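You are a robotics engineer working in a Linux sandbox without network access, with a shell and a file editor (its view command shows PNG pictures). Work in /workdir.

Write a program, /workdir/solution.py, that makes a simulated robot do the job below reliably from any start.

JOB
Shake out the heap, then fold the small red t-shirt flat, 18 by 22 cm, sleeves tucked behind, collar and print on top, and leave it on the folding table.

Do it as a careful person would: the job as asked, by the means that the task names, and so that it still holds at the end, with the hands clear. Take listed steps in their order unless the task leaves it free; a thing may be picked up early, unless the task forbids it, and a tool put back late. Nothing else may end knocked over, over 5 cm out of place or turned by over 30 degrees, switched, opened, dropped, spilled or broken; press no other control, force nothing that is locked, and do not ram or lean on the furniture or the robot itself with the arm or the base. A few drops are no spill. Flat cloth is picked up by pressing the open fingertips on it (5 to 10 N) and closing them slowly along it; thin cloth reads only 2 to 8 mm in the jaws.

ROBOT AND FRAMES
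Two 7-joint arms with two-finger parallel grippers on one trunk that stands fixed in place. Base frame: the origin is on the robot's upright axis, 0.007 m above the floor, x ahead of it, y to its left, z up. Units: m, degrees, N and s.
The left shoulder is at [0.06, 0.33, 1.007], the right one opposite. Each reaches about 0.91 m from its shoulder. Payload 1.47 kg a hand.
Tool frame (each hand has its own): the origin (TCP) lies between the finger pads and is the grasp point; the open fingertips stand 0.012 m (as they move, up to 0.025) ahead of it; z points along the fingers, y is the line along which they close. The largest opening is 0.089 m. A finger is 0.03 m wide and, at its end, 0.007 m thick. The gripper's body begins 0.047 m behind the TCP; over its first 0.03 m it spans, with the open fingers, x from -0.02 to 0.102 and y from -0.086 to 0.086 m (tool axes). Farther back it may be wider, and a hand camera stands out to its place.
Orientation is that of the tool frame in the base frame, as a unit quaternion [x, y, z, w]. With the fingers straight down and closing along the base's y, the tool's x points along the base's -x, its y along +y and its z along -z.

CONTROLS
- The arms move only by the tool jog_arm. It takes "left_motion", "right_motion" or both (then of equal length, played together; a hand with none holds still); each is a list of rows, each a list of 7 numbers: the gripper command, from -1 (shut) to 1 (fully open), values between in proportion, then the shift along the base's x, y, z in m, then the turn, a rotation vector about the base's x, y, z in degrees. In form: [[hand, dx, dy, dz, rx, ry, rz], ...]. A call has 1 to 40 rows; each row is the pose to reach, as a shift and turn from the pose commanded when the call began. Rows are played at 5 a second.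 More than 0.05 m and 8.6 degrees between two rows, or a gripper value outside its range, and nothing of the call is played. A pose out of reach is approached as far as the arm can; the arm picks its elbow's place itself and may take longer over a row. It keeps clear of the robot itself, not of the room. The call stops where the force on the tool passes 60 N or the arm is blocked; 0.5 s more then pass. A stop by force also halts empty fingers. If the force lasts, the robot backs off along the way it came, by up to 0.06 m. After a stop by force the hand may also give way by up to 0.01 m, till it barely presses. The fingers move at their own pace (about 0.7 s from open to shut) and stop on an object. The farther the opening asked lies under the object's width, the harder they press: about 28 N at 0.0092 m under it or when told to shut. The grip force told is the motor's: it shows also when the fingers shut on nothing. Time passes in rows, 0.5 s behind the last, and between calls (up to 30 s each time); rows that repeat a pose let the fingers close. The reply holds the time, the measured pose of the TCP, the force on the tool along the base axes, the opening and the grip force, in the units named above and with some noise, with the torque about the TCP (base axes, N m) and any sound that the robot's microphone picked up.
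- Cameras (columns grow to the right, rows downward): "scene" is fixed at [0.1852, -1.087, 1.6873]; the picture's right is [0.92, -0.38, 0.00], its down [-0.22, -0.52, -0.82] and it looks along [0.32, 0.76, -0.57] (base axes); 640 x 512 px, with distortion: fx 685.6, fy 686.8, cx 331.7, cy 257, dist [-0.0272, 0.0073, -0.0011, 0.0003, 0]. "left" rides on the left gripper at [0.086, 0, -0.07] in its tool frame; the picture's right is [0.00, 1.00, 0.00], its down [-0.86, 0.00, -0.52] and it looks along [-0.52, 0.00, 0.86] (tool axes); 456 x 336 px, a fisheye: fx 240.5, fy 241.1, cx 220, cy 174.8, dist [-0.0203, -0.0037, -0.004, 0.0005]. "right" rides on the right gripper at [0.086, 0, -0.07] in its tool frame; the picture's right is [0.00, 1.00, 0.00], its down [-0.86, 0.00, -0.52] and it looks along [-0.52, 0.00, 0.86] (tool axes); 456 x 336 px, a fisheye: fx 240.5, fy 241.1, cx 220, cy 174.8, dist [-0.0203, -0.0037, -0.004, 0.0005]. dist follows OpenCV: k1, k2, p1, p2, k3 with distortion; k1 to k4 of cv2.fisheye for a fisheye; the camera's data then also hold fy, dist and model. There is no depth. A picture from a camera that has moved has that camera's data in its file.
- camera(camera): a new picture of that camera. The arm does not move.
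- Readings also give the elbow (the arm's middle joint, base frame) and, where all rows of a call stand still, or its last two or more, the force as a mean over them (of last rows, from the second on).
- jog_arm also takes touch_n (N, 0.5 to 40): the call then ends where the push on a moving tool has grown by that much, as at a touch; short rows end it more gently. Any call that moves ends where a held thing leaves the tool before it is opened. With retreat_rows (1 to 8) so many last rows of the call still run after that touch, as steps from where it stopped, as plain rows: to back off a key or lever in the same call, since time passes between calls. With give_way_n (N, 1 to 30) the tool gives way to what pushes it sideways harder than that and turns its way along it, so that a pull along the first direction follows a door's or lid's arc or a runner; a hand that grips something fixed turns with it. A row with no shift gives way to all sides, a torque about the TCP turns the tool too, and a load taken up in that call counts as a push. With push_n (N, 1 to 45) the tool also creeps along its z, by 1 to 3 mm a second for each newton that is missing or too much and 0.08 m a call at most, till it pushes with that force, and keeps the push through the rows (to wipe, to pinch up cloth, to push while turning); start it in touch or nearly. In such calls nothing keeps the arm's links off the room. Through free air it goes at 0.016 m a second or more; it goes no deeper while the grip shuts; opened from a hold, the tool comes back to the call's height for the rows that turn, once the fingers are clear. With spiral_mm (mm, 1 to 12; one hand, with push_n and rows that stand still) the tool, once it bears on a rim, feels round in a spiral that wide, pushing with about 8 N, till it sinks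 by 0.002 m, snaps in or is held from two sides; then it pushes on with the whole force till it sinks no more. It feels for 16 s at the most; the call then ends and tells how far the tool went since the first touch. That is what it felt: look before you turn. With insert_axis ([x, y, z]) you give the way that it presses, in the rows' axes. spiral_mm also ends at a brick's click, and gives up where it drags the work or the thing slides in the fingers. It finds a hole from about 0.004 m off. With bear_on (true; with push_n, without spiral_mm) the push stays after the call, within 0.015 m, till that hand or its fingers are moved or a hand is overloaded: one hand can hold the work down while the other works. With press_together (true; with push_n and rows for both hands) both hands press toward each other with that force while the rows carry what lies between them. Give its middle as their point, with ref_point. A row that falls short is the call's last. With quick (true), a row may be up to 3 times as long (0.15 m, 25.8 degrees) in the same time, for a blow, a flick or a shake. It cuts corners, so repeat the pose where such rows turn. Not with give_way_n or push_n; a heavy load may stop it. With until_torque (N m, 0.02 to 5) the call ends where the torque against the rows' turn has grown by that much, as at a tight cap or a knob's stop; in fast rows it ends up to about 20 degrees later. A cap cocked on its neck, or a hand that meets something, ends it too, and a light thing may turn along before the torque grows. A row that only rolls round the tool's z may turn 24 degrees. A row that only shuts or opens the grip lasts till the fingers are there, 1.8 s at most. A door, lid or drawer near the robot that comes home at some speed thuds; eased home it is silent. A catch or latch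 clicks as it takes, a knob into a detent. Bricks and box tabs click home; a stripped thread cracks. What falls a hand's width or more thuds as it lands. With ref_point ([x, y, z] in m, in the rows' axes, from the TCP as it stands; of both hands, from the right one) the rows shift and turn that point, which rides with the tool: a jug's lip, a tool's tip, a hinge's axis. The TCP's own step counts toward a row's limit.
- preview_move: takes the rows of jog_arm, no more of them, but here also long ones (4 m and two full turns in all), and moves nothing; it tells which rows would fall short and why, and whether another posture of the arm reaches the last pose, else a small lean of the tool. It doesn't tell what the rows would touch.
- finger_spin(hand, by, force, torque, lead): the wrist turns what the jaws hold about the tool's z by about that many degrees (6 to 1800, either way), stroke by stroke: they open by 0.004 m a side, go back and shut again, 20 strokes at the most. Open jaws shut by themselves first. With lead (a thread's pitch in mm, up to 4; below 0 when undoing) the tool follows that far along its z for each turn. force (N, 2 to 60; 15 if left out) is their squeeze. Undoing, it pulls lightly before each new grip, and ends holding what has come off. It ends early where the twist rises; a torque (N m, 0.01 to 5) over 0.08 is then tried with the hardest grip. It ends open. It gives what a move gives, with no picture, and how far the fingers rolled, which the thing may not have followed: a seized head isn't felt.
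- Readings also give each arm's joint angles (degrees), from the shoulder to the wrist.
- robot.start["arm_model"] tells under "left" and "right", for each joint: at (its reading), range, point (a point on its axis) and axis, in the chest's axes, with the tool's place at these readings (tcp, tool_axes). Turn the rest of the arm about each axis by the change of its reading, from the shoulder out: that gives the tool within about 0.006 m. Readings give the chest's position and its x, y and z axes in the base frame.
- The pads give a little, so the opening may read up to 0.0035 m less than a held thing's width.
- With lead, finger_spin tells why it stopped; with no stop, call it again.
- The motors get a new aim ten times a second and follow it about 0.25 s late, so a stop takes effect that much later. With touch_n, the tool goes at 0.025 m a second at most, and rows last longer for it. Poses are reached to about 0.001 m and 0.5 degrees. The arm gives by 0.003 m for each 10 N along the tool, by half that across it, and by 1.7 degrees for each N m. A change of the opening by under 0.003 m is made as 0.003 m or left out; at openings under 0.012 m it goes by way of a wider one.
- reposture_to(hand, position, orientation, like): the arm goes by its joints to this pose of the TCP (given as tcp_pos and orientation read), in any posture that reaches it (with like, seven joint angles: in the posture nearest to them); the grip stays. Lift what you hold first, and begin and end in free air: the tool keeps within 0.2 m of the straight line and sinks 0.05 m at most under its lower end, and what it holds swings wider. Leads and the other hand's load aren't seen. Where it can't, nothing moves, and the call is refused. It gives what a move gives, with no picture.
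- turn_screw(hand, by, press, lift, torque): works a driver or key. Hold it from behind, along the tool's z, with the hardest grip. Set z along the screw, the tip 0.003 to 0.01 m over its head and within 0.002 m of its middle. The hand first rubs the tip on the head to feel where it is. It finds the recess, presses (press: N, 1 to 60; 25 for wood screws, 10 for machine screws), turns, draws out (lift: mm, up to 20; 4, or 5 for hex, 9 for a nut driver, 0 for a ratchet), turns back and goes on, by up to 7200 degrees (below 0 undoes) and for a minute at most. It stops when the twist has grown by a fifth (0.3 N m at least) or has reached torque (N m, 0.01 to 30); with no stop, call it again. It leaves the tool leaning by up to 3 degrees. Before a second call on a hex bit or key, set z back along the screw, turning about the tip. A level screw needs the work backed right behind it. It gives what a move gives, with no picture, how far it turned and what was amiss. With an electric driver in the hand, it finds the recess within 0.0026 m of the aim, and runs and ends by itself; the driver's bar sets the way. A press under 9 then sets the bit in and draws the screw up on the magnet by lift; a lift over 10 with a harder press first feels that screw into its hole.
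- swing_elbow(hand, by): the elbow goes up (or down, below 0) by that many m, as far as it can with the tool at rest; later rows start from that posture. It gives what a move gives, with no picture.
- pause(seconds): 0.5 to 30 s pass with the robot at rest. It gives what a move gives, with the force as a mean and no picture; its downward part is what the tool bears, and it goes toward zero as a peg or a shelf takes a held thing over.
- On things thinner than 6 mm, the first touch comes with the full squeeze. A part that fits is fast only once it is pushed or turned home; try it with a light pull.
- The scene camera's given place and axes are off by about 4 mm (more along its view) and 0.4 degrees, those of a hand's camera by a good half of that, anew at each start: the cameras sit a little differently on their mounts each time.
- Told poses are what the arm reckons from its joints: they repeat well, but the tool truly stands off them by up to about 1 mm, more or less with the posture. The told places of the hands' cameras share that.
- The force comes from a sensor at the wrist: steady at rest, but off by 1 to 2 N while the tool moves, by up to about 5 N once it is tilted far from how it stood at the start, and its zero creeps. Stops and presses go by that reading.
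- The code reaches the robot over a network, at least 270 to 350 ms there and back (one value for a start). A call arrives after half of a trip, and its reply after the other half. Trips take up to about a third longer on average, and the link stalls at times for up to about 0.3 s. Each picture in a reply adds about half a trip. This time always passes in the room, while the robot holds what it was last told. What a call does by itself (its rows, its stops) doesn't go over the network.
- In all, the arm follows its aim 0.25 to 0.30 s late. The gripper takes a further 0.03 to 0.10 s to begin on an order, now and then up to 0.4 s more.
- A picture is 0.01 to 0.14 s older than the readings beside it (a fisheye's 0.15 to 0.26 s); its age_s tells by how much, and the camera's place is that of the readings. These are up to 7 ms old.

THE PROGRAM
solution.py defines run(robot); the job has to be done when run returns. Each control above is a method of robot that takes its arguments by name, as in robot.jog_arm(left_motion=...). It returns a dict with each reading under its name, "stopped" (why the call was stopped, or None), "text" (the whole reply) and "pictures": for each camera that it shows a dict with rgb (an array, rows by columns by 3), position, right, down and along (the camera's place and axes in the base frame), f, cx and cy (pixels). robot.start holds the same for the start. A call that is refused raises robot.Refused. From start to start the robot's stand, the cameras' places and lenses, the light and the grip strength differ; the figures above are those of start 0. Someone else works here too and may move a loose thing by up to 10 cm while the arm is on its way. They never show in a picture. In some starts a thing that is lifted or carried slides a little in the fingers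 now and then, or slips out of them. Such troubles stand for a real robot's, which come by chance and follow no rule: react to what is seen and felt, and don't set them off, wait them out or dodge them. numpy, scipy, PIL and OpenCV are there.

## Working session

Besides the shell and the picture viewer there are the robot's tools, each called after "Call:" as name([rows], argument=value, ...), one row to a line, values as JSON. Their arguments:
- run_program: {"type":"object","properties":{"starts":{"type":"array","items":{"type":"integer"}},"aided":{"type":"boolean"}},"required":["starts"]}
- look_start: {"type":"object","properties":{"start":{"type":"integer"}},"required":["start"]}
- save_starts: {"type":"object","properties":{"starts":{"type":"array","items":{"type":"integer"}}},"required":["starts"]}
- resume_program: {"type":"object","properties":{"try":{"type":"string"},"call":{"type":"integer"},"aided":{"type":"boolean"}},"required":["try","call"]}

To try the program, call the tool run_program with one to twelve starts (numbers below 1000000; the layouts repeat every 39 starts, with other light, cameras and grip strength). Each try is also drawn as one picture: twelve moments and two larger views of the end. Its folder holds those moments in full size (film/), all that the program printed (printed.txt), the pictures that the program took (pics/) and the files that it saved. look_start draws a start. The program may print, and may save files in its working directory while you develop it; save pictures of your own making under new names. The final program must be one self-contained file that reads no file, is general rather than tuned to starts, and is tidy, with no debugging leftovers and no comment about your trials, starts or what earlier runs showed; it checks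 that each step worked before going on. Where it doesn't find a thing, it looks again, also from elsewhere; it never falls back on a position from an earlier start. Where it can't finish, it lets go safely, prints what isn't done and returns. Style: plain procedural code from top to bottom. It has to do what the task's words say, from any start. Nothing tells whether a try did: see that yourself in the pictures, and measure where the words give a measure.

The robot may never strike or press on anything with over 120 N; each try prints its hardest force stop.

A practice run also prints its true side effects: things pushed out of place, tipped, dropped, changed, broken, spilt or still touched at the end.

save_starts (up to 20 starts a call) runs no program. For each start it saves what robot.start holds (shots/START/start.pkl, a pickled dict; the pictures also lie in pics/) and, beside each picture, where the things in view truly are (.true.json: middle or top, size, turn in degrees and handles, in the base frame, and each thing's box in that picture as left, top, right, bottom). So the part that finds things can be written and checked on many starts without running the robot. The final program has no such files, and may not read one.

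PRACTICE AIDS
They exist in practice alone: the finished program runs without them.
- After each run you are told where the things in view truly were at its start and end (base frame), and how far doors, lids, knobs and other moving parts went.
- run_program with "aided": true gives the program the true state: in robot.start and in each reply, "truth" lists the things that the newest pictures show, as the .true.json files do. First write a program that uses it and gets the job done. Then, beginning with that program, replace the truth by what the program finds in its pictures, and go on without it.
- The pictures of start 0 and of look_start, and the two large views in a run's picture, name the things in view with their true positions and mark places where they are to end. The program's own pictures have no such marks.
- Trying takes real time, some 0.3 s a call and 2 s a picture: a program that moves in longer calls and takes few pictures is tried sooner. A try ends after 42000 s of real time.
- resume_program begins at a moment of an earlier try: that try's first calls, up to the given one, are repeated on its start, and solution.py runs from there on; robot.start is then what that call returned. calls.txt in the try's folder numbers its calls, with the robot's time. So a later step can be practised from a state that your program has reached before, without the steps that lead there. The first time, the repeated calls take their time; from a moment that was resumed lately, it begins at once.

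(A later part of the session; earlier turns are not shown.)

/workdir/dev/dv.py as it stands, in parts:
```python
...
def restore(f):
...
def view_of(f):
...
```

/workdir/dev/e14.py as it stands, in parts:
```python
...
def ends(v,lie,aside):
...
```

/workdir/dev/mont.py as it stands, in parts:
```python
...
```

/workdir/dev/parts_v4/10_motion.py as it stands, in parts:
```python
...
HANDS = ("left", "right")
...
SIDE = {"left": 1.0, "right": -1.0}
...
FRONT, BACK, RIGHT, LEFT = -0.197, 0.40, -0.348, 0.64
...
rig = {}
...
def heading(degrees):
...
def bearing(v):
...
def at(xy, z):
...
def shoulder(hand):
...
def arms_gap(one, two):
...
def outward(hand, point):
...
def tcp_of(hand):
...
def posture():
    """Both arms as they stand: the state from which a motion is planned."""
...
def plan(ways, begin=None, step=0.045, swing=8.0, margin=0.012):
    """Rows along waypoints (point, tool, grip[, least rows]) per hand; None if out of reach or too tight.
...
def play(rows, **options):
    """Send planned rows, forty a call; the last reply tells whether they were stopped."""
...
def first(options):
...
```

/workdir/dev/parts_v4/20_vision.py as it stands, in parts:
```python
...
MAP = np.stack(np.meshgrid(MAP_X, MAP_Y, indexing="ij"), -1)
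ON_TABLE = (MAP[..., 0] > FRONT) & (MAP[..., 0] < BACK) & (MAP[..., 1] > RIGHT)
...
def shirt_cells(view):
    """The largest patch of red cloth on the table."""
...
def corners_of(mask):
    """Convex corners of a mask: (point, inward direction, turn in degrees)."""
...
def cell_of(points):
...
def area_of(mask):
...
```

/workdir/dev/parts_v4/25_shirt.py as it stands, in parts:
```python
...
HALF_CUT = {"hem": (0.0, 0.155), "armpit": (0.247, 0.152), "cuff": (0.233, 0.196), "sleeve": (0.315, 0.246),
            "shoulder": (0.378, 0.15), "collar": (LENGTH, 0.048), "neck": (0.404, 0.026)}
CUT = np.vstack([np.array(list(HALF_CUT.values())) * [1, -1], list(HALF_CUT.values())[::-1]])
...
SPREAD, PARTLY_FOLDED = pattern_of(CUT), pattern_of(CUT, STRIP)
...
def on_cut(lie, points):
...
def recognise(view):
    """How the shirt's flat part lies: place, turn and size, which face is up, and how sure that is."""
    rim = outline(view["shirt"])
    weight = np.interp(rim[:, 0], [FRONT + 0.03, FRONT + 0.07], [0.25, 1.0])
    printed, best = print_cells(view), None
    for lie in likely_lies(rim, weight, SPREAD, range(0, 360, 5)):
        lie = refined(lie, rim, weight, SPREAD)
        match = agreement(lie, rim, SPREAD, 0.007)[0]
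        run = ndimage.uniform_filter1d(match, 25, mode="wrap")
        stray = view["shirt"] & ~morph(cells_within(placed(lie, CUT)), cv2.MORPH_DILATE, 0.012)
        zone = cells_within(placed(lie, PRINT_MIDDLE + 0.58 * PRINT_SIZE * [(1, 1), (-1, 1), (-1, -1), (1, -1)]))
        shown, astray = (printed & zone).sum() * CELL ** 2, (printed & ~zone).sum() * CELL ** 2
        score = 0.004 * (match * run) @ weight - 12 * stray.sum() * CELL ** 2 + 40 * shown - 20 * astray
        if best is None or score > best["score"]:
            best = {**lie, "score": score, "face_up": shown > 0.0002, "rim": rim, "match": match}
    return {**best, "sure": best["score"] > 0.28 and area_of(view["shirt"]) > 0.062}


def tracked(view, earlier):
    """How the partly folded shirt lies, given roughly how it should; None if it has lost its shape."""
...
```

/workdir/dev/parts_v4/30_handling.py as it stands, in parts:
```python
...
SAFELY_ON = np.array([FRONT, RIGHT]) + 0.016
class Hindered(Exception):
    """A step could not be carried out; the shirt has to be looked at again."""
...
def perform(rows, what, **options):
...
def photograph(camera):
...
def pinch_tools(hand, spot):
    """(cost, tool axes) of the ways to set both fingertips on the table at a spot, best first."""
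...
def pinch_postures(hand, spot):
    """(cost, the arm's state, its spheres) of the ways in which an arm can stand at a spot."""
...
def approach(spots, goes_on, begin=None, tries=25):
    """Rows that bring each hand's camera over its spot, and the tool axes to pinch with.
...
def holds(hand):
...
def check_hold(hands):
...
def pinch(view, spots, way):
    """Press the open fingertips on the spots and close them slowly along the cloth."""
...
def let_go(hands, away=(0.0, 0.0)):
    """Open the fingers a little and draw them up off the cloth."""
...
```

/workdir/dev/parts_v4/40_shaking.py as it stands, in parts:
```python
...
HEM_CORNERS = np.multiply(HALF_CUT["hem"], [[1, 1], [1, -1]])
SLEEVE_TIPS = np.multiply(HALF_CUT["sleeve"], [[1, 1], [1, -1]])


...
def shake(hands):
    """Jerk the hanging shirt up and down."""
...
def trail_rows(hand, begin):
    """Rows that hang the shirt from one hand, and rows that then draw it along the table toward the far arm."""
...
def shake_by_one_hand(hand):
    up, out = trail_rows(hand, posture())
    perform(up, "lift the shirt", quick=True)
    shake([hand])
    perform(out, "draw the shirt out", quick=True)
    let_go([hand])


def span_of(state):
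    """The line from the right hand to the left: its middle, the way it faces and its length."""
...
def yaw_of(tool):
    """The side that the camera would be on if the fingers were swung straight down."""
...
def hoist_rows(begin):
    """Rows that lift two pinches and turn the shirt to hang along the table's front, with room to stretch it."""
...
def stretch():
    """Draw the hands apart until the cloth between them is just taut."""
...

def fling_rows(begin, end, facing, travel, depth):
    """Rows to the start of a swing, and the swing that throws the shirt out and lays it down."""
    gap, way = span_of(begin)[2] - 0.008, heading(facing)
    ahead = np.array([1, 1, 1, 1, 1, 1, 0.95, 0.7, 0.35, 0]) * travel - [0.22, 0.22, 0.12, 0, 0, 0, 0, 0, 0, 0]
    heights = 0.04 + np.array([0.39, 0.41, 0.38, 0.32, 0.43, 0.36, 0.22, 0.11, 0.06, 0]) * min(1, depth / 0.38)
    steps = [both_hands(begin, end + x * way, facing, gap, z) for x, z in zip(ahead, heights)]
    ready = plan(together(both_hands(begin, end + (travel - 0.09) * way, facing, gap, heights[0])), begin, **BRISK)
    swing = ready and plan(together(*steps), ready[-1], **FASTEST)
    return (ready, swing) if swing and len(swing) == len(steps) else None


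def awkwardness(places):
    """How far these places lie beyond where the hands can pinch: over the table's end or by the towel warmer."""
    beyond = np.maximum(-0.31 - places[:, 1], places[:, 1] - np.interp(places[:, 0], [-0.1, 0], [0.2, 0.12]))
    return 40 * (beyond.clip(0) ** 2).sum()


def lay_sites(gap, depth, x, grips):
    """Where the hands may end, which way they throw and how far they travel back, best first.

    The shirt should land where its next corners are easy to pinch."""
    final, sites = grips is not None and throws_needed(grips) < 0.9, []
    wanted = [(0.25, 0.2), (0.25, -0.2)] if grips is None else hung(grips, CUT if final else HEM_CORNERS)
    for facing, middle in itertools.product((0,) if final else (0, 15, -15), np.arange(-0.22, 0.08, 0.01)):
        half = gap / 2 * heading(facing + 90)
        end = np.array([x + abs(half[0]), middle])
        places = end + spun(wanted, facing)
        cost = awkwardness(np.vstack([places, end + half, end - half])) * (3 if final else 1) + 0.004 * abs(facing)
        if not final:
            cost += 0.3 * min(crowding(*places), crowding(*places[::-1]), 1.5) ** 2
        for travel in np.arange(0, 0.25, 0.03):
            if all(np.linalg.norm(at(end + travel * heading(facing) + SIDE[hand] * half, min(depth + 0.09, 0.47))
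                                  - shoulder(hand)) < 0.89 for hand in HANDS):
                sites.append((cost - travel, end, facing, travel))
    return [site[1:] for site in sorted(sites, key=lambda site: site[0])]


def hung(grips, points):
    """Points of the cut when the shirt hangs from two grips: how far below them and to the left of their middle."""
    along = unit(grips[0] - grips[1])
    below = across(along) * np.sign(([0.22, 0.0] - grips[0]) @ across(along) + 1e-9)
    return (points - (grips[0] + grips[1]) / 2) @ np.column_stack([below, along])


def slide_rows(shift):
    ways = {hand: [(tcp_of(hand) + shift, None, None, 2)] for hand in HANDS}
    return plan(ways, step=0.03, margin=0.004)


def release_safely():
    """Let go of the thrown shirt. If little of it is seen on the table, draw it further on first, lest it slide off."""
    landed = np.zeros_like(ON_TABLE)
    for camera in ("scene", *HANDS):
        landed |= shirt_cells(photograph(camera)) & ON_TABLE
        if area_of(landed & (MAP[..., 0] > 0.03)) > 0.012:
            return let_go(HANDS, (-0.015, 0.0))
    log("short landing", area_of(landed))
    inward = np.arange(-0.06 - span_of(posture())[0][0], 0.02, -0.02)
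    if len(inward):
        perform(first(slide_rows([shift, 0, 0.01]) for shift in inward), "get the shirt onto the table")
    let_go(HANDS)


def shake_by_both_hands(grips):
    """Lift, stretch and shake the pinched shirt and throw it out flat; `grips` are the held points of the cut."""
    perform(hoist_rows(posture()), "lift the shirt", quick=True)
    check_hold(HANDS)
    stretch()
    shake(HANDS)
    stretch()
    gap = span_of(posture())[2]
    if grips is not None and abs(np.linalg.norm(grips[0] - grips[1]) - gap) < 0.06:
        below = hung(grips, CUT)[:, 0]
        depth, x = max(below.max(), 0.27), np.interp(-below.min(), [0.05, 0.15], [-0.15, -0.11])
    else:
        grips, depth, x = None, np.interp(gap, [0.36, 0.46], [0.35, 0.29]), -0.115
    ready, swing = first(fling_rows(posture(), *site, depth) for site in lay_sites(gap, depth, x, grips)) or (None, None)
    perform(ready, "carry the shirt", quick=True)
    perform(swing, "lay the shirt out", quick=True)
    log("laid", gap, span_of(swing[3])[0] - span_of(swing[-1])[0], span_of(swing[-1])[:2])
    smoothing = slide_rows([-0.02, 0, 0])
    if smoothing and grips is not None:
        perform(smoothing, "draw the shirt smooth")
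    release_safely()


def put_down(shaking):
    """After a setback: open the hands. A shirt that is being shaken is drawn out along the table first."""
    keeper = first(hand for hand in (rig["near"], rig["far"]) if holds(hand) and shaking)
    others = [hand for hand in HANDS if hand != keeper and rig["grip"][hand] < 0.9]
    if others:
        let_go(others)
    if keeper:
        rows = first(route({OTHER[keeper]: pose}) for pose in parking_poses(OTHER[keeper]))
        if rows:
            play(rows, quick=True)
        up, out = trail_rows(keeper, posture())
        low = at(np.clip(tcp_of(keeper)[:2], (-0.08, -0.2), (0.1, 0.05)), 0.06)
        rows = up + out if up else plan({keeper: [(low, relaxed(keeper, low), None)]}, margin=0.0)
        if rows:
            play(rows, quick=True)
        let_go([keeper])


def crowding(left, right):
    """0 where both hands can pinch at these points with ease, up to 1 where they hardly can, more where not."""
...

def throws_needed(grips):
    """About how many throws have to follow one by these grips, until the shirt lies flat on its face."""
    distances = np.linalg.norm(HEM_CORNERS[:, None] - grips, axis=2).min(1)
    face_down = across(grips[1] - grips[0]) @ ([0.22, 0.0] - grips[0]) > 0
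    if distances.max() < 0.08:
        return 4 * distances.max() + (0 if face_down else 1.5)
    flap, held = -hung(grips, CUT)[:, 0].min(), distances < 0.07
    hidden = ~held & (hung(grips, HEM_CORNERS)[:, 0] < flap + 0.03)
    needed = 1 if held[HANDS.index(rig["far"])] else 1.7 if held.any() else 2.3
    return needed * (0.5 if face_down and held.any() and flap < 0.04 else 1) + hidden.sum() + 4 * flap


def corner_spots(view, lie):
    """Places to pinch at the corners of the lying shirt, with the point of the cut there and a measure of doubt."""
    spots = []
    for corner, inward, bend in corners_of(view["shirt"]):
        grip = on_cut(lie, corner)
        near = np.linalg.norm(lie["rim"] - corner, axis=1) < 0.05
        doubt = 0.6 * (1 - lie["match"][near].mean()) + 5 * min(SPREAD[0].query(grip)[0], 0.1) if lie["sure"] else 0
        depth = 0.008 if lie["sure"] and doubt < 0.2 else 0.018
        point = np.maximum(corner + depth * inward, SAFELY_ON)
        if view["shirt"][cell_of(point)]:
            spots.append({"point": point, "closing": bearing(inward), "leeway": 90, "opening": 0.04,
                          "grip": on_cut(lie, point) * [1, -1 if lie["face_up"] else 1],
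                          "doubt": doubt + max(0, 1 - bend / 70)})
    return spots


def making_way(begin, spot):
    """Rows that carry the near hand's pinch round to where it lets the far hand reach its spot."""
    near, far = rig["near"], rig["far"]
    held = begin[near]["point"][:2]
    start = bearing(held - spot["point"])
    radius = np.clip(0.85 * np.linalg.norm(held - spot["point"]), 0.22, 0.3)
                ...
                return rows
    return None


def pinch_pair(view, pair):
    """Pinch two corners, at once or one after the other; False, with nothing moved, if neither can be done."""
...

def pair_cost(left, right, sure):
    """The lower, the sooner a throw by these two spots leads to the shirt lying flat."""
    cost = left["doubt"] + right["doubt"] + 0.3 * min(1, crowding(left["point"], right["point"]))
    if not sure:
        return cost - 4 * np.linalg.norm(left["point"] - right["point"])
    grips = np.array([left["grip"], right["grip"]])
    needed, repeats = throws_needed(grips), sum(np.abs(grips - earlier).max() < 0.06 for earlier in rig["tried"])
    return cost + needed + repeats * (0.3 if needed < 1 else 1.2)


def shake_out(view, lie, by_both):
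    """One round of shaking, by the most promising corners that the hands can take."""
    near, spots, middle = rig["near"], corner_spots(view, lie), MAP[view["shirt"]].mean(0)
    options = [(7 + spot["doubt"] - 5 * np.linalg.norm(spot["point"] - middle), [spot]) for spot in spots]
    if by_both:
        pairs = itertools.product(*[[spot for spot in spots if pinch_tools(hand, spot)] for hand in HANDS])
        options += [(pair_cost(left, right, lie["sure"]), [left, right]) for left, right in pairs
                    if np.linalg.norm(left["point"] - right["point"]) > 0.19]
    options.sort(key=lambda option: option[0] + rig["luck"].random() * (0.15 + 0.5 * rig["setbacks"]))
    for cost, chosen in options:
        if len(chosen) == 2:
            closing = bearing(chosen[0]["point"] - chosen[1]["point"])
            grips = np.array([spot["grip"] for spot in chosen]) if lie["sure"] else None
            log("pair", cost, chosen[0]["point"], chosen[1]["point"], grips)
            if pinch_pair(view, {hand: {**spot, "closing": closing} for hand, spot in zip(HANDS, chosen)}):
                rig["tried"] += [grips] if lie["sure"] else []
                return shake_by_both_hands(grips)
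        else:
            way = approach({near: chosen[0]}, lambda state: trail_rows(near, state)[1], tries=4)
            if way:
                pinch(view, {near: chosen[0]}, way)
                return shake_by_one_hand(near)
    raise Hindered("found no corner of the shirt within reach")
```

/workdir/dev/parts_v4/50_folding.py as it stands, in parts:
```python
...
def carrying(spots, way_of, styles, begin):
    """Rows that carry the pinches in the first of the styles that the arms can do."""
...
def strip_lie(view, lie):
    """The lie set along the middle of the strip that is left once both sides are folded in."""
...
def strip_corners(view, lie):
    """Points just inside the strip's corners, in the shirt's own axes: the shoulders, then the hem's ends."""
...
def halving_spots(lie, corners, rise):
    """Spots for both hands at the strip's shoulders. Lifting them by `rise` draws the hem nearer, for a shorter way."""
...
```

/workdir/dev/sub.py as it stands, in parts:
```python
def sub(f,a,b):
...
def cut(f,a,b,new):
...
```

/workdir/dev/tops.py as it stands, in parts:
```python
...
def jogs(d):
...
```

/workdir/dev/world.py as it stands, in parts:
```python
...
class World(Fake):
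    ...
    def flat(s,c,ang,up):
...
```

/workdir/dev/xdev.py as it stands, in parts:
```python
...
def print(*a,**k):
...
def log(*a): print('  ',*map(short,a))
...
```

View /workdir/pics/a.png

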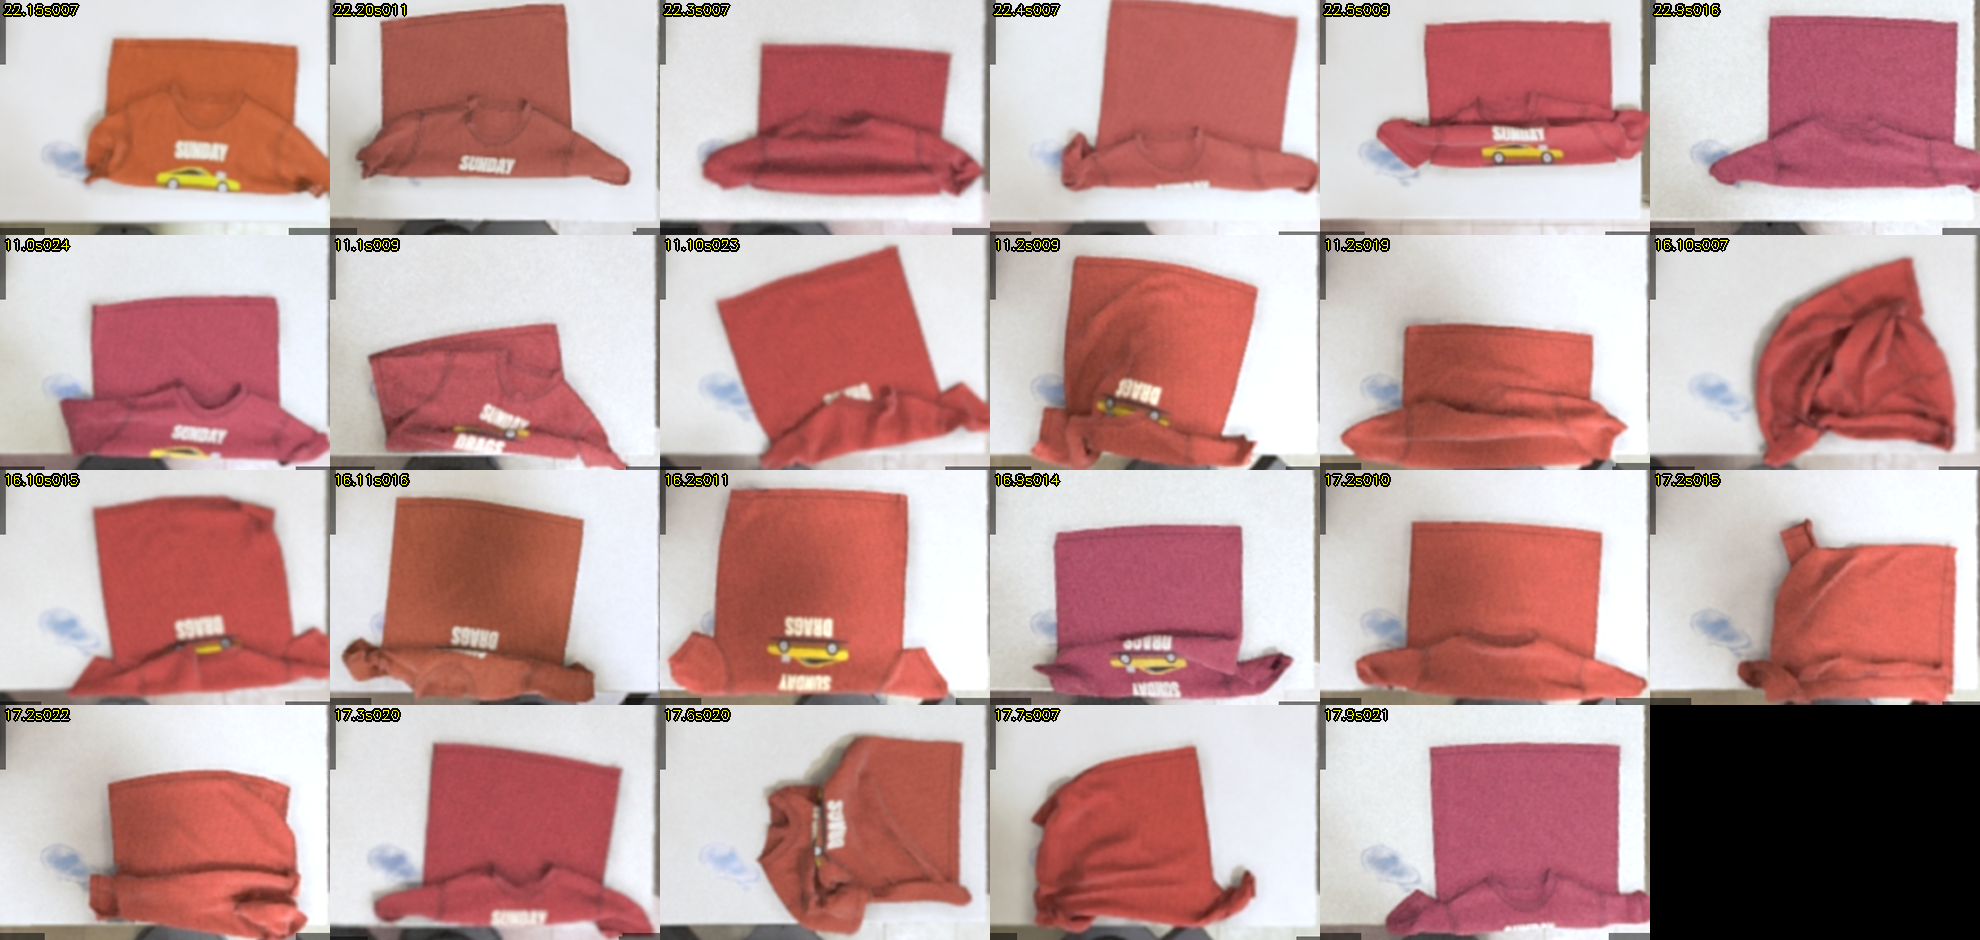

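```bash
cd /workdir/dev && cat sub.py wt.sh && python3 - <<'E'
from sub import *
cut(S,'def lay_sites(','def hung(','''def lay_sites(gap, depth, xs, wanted):
    """Where the hands may end a throw and how far they travel back in it, best first.

    The `wanted` points of the hanging shirt should land where they are easy to pinch."""
    half, sites = np.array([0, gap / 2]), []
    for x, y, travel in itertools.product(xs, np.arange(-0.2, 0.08, 0.01), np.arange(0, 0.25, 0.02)):
        end = np.array([x, y])
        if all(np.linalg.norm(at(end + [travel, 0] + SIDE[hand] * half, min(depth + 0.09, 0.47)) - shoulder(hand)) < 0.89
               for hand in HANDS):
            cost = awkwardness(end + np.vstack([wanted, half, -half])) - travel - 0.7 * x - 0.1 * SIDE[rig["far"]] * y
            sites.append((cost, end, travel))
    return [site[1:] for site in sorted(sites, key=lambda site: site[0])]


''')
sub(S,'''def fling_rows(begin, end, facing, travel, depth):''','''def fling_rows(begin, end, travel, depth):''')
sub(S,'''    gap, way = span_of(begin)[2] - 0.008, heading(facing)
''','''    gap = span_of(begin)[2] - 0.008
''')
sub(S,'end + x * way, facing, gap, z)','end + [x, 0], 0, gap, z)')
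sub(S,'end + (travel - 0.09) * way, facing, gap','end + [travel - 0.09, 0], 0, gap')
sub(S,'return 40 * (beyond','return 100 * (beyond')
cut(S,'def slide_rows(','def put_down(','''def slide_rows(shift):
    ways = {hand: [(tcp_of(hand) + shift, None, None, 2)] for hand in HANDS}
    return plan(ways, step=0.03, margin=0.004)


def slide_within_reach():
    """Draw the laid shirt along the table until the far hand will be able to take what the near one holds."""
    far, near = tcp_of(rig["far"]), tcp_of(rig["near"])
    shifts = [shift for shift in np.outer(np.arange(0.24, 0.02, -0.02), [0, SIDE[rig["far"]], 0])
              if (far + shift)[1] > RIGHT + 0.03
              and np.linalg.norm((near + 0.9 * shift - shoulder(rig["far"]))[:2]) > 0.77]
    rows = first(slide_rows(shift) for shift in shifts)
    log("slide", len(shifts), rows and rows[-1][rig["near"]]["point"])
    if rows:
        perform(rows, "draw the shirt along")


def release_safely():
    """Let go of the thrown shirt. If none of it is seen beyond the hands, draw it further on first, lest it slide off."""
    x, landed = span_of(posture())[0][0], np.zeros_like(ON_TABLE)
    for camera in ("scene", *HANDS):
        landed |= shirt_cells(photograph(camera)) & ON_TABLE & (MAP[..., 0] > x + 0.06)
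        if area_of(landed) > 0.012:
            return let_go(HANDS, (-0.015, 0.0))
    log("short landing", area_of(landed))
    inward = np.arange(-0.06 - x, 0.02, -0.02)
    if len(inward):
        perform(first(slide_rows([shift, 0, 0.01]) for shift in inward), "get the shirt onto the table")
    let_go(HANDS)


def shake_by_both_hands(grips):
    """Lift, stretch and shake the pinched shirt and throw it out flat; `grips` are the held points of the cut, if known."""
    perform(hoist_rows(posture()), "lift the shirt", quick=True)
    check_hold(HANDS)
    stretch()
    shake(HANDS)
    stretch()
    gap = span_of(posture())[2]
    known = grips is not None and abs(np.linalg.norm(grips[0] - grips[1]) - gap) < 0.08
    last = known and throws_needed(grips) < 1
    if known:
        below = hung(grips, CUT)[:, 0]
        depth, wanted = max(below.max(), 0.27), hung(grips, CUT if last else HEM_CORNERS)
        xs = (-0.13, -0.15) if last else [np.interp(-below.min(), [0.05, 0.15], [-0.135, -0.115])]
    else:
        depth, wanted, xs = np.interp(gap, [0.36, 0.46], [0.35, 0.29]), [(0.25, 0.2), (0.25, -0.2)], [-0.115]
    throws = (fling_rows(posture(), *site, depth) for site in lay_sites(gap, depth, xs, wanted))
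    ready, swing = first(throws) or (None, None)
    perform(ready, "carry the shirt", quick=True)
    perform(swing, "lay the shirt out", quick=True)
    log("laid", gap, known, last, span_of(swing[3])[0] - span_of(swing[-1])[0], span_of(swing[-1])[:2])
    if last and slide_rows([-0.02, 0, 0]):
        perform(slide_rows([-0.02, 0, 0]), "draw the shirt smooth")
    elif known and grips[HANDS.index(rig["near"]), 0] < 0.1:
        slide_within_reach()
    release_safely()


''')
cut(S,'def throws_needed(','def making_way(','''def throws_needed(grips):
    """About how many throws have to follow one by these grips, until the shirt lies flat on its face.

    The last throw is by the hem's corners, each in the hand of its own side. A throw by a hem corner and the sleeve
    above it leaves that corner in front, for the far hand to take."""
    at_hem, sides = grips[:, 0] < 0.12, np.sign(grips[:, 1])
    if at_hem.all():
        off = np.linalg.norm(HEM_CORNERS[:, None] - grips, axis=2).min(0).max()
        return min(4 * off, 0.6) + (1.1 if sides[0] < sides[1] else 0)
    if not at_hem.any():
        return 2.9
    if sides[0] != sides[1]:
        return 3.9
    return (1.5 if sides[0] == SIDE[rig["far"]] else 2.3) - 6 * hung(grips, CUT)[:, 0].min()


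def corner_spots(view, lie):
    """Places to pinch at the corners of the lying shirt, with the point of the cut there and a measure of doubt."""
    spots = []
    for corner, inward, bend in corners_of(view["shirt"]):
        grip = on_cut(lie, corner)
        near = np.linalg.norm(lie["rim"] - corner, axis=1) < 0.05
        doubt = 0.4 * (1 - lie["match"][near].mean()) + 4 * min(SPREAD[0].query(grip)[0], 0.1) if lie["sure"] else 0
        depth = np.interp(bend, [45, 65], [0.018, 0.009]) if lie["sure"] else 0.018
        point = np.maximum(corner + depth * inward, SAFELY_ON)
        if view["shirt"][cell_of(point)]:
            spots.append({"point": point, "closing": bearing(inward), "leeway": 90, "opening": 0.04,
                          "grip": on_cut(lie, point) * [1, -1 if lie["face_up"] else 1],
                          "doubt": doubt + max(0, 1 - bend / 70)})
    return spots


''')
cut(S,'def pair_cost(',None,'''def pair_cost(left, right, sure):
    """The lower, the sooner a throw by these two spots leads to the shirt lying flat."""
    cost = left["doubt"] + right["doubt"] + 0.3 * min(1, crowding(left["point"], right["point"]))
    if not sure:
        return cost - 4 * np.linalg.norm(left["point"] - right["point"])
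    grips = np.array([left["grip"], right["grip"]])
    repeats = sum(np.abs(grips - earlier).max() < 0.08 for earlier in rig["tried"][-4:])
    return cost + throws_needed(grips) + 0.3 * repeats ** 2


def shake_out(view, lie):
    """One round of shaking, by the most promising corners that the hands can take.

    A shapeless shirt is hung from one corner and drawn out long; after that it is thrown by its two ends."""
    near, spots = rig["near"], corner_spots(view, lie)
    options = [(5.3 + spot["doubt"] - 3 * spot["point"][0] + 0.3 * rig["luck"].random(), [spot]) for spot in spots]
    if lie["sure"] or rig["drawn_out"]:
        pairs = itertools.product(*[[spot for spot in spots if pinch_tools(hand, spot)] for hand in HANDS])
        options += [(pair_cost(left, right, lie["sure"]), [left, right]) for left, right in pairs
                    if np.linalg.norm(left["point"] - right["point"]) > (0.17 if lie["sure"] else 0.25)]
    options.sort(key=lambda option: option[0] + rig["luck"].random() * (0.1 + 0.5 * rig["setbacks"]))
    for cost, chosen in options:
        if len(chosen) == 2:
            closing = bearing(chosen[0]["point"] - chosen[1]["point"])
            grips = np.array([spot["grip"] for spot in chosen]) if lie["sure"] else None
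            log("pair", cost, chosen[0]["point"], chosen[1]["point"], grips)
            if pinch_pair(view, {hand: {**spot, "closing": closing} for hand, spot in zip(HANDS, chosen)}):
                rig.update(tried=rig["tried"] + [grips] * lie["sure"], drawn_out=False)
                return shake_by_both_hands(grips)
        else:
            way = approach({near: chosen[0]}, lambda state: trail_rows(near, state)[1], tries=4)
            log("single", cost, chosen[0]["point"], bool(way))
            if way:
                pinch(view, {near: chosen[0]}, way)
                return shake_by_one_hand(near)
    raise Hindered("found no corner of the shirt within reach")
''')
sub(S,'''    perform(out, "draw the shirt out", quick=True)
''','''    perform(out, "draw the shirt out", quick=True)
    rig.update(tried=[], drawn_out=True)
''')
sub(S,'''            play(rows, quick=True)
        let_go([keeper])''','''            play(rows, quick=True)
        rig["drawn_out"] = bool(up)
        let_go([keeper])''')
sub(S,'''SLEEVE_TIPS = np.multiply(HALF_CUT["sleeve"], [[1, 1], [1, -1]])
''','')
sub(R,'best["score"] > 0.28 and area_of(view["shirt"]) > 0.062}','bool(best["score"] > 0.33 and area_of(view["shirt"]) > 0.062)}')
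E
grep -n "short landing\|HINDERED" -B6 ../runs/022_start6/log.txt | sed -n 1,22p | cut -c1-200;  grep -n "STOPPED" -B6 -A3 ../runs/022_start1/log.txt | cut -c1-250
```

```text
def sub(f,a,b):
    s=open(f).read(); assert s.count(a)==1,(f,a,s.count(a)); open(f,'w').write(s.replace(a,b))
def cut(f,a,b,new):
    s=open(f).read(); i=s.index(a); j=s.index(b,i+1) if b else len(s); open(f,'w').write(s[:i]+new+s[j:])
M,V,R,H,S,F=['parts/'+n+'.py' for n in('10_motion','20_vision','25_shirt','30_handling','40_shaking','50_folding')]
#!/bin/bash
rm -rf /tmp/fake/w_start*; export OMP_NUM_THREADS=1 OPENBLAS_NUM_THREADS=1
echo "$@" | xargs -n1 -P2 timeout 280 python3 world.py
python3 brief.py /tmp/fake/w_start*
56-   pair 4.627 [0.064, -0.305] [-0.162, -0.265] [[0.336, -0.163], [0.106, -0.142]]
57-   shift [-0.006, 0.0] 0.031
58-   shift [-0.012, 0.002] 0.028
59-217s/3264 pinch l[0.059, -0.305, 0.03]w7.3 r[-0.174, -0.263, 0.028]w4.3
60-224s/3357 stretch l[-0.112, 0.104, 0.422]w4.0 r[-0.11, -0.223, 0.421]w4.3
61-228s/3407 stretch l[-0.112, 0.108, 0.423]w4.0 r[-0.111, -0.223, 0.423]w4.3
62:   HINDERED found no safe way to carry the shirt (right reach [-0.243, -0.143, 0.399])
--
68-   shift [-0.016, -0.006] 0.016
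69-   shift [-0.006, 0.0] 0.023
70-262s/3707 pinch l[-0.089, 0.135, 0.03]w5.0 r[-0.08, -0.277, 0.03]w4.3
71-267s/3772 stretch l[-0.111, 0.162, 0.425]w5.0 r[-0.111, -0.281, 0.422]w4.3
72-271s/3824 stretch l[-0.111, 0.164, 0.425]w5.0 r[-0.111, -0.281, 0.422]w4.3
73-   laid 0.445 [0.09, 0.0] ([-0.115, -0.08] 0.000)
74:   short landing 0.049
--
79-   shift [-0.004, -0.008] 0.025
80-   shift [-0.006, 0.002] 0.029
81-295s/4047 pinch l[-0.046, 0.129, 0.03]w5.0 r[-0.051, -0.287, 0.03]w3.3
82-299s/4138 stretch l[-0.112, 0.157, 0.425]w5.0 r[-0.111, -0.274, 0.424]w3.3
83-303s/4197 stretch l[-0.112, 0.157, 0.425]w5.0 r[-0.111, -0.272, 0.421]w3.3
84-   laid 0.429 [0.09, 0.0] ([-0.115, -0.09] 0.000)
9-== s003 42s 0.37 0.054
10-   lie 0.211 False down -67.968 [-0.193, 0.147] 1.016 area 0.050
11-   pair -1.679 [-0.061, 0.188] [-0.082, -0.242] None
12-   shift [0.004, 0.0] 0.028
13-   shift [-0.004, -0.002] 0.012
14-57s/693 pinch l[-0.056, 0.185, 0.029]w6.8 r[-0.084, -0.243, 0.028]w3.6
15:  STOPPED stopped in row 5 (left hand): the held thing left the tool; the commanded pose is now the measured one
16-62s/914 stretch l[-0.111, 0.202, 0.423]w0.0 r[-0.112, -0.32, 0.423]w3.6
17-   HINDERED lost hold of the cloth (left room [-0.242, 0.261, 0.29])
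18-64s/1017 let_go l[-0.11, 0.202, 0.543]w28.0 r[-0.112, -0.32, 0.423]w3.2
```

```bash
cd /workdir/dev && cat >> rec.py <<'E'
def at_time(run,t):
    from tops import jogs
    d='../runs/'+run; restore(sorted(glob.glob(d+'/s*_top_*'))[-1]); J=[b for a,k,b in jogs(d) if b['t']<=t+0.5]; rig['now']=J[-1]
    rig["near"], rig["far"] = sorted(HANDS, key=lambda hand: np.linalg.norm(shoulder(hand)[:2] - [0, -0.05]))
    rig.update(tried=[],setbacks=0,luck=np.random.default_rng(0),why=None)
E
cat > t42.py <<'E'
from rec import *
at_time('022_start6',228); P=posture()
for h in HANDS: print(h,P[h]['point'].round(2),P[h]['joints'],yaw_of(P[h]['tool']),outward(h,P[h]['point']),shoulder(h).round(2))
print(rig['right']['range'])
_f=follow
import dv
def follow2(hand,j,p,t,s=0):
    r=_f(hand,j,p,t,s)
    if hand=='right': print(p.round(2),None if r is None else r.round())
    return r
dv.follow=follow2
sites=lay_sites(span_of(P)[2],0.35,[-0.115],[(0.25,.2),(.25,-.2)]); print(len(sites),sites[0])
print(bool(fling_rows(P,*sites[0],0.35)))
E
python3 t42.py
```

```text
left [-0.11  0.11  0.42] [-39.9 -39.5  10.3 103.6  11.4  93.7  56.9] 35.6337377621634 -32.68898610387722 [-0.37  0.27  0.15]
right [-0.11 -0.22  0.42] [  3.9  33.4  61.3  68.6 -55.1  32.1 -45.8] 69.60784884565938 -4.699689657990687 [-0.87 -0.16  0.15]
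[[-175.  175.]
 [-116.  118.]
 [-175.  175.]
 [  -3.  181.]
 [-175.  175.]
 [ -95.  178.]
 [-175.  175.]]
137 (array([-0.115, -0.11 ]), np.float64(0.08))
[-0.12 -0.27  0.4 ] [ -2.  32.  62.  72. -52.  34. -48.]
[-0.26 -0.27  0.4 ] None
False
```

```bash
cd /workdir/dev && cat > t43.py <<'E'
from rec import *
import dv,time
f='../runs/022_start4/s035_top_right.pkl'; v=view_of(f); v['shirt']=shirt_cells(v); d=restore(f)
rig["near"], rig["far"] = 'right','left'; rig.update(tried=[],setbacks=0,luck=np.random.default_rng(0),why=None)
lie=strip_lie(v,tracked(v,d['memo']['lie'])); P=posture()
for h in HANDS: print(h,P[h]['point'].round(2),P[h]['joints'],shoulder(h).round(2))
spots=halving_spots(lie,strip_corners(v,lie),0.01)
print({h:(s['point'].round(3),np.linalg.norm(s['point']-shoulder(h)[:2]).round(3),len(pinch_postures(h,s))) for h,s in spots.items()},crowding(*[s['point'] for s in spots.values()]))
begin={**P,'spare':1}; n=0;g=0
for choice in sorted(itertools.product(*[pinch_postures(h,s) for h,s in spots.items()]),key=lambda c:sum(o[0] for o in c)):
    _,arms,balls=zip(*choice)
    if arms_gap(*balls)<0.018: g+=1; continue
    n+=1
    if n%12!=1: continue
    out=[]
    for st in(45,25,None,-25):
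        r=carrying(spots,fold_way,(st,),{**begin,**dict(zip(spots,arms))}); out.append('OK' if r else '/'.join(x if isinstance(x,str) else f'{x[1]:.2f}' for x in rig['why']))
    print(n,[(round(yaw_of(a['tool'])),round(np.degrees(np.arccos(-a['tool'][2,2])))) for a in arms],out)
print(n,g)
E
python3 t43.py
```

```text
Traceback (most recent call last):
  File "/workdir/dev/t43.py", line 5, in <module>
    lie=strip_lie(v,tracked(v,d['memo']['lie'])); P=posture()
                    ~~~~~~~^^^^^^^^^^^^^^^^^^^^
  File "/workdir/dev/parts/25_shirt.py", line 115, in tracked
    log("tracked", max(scores), lies[np.argmax(scores)])
    ^^^
NameError: name 'log' is not defined
```

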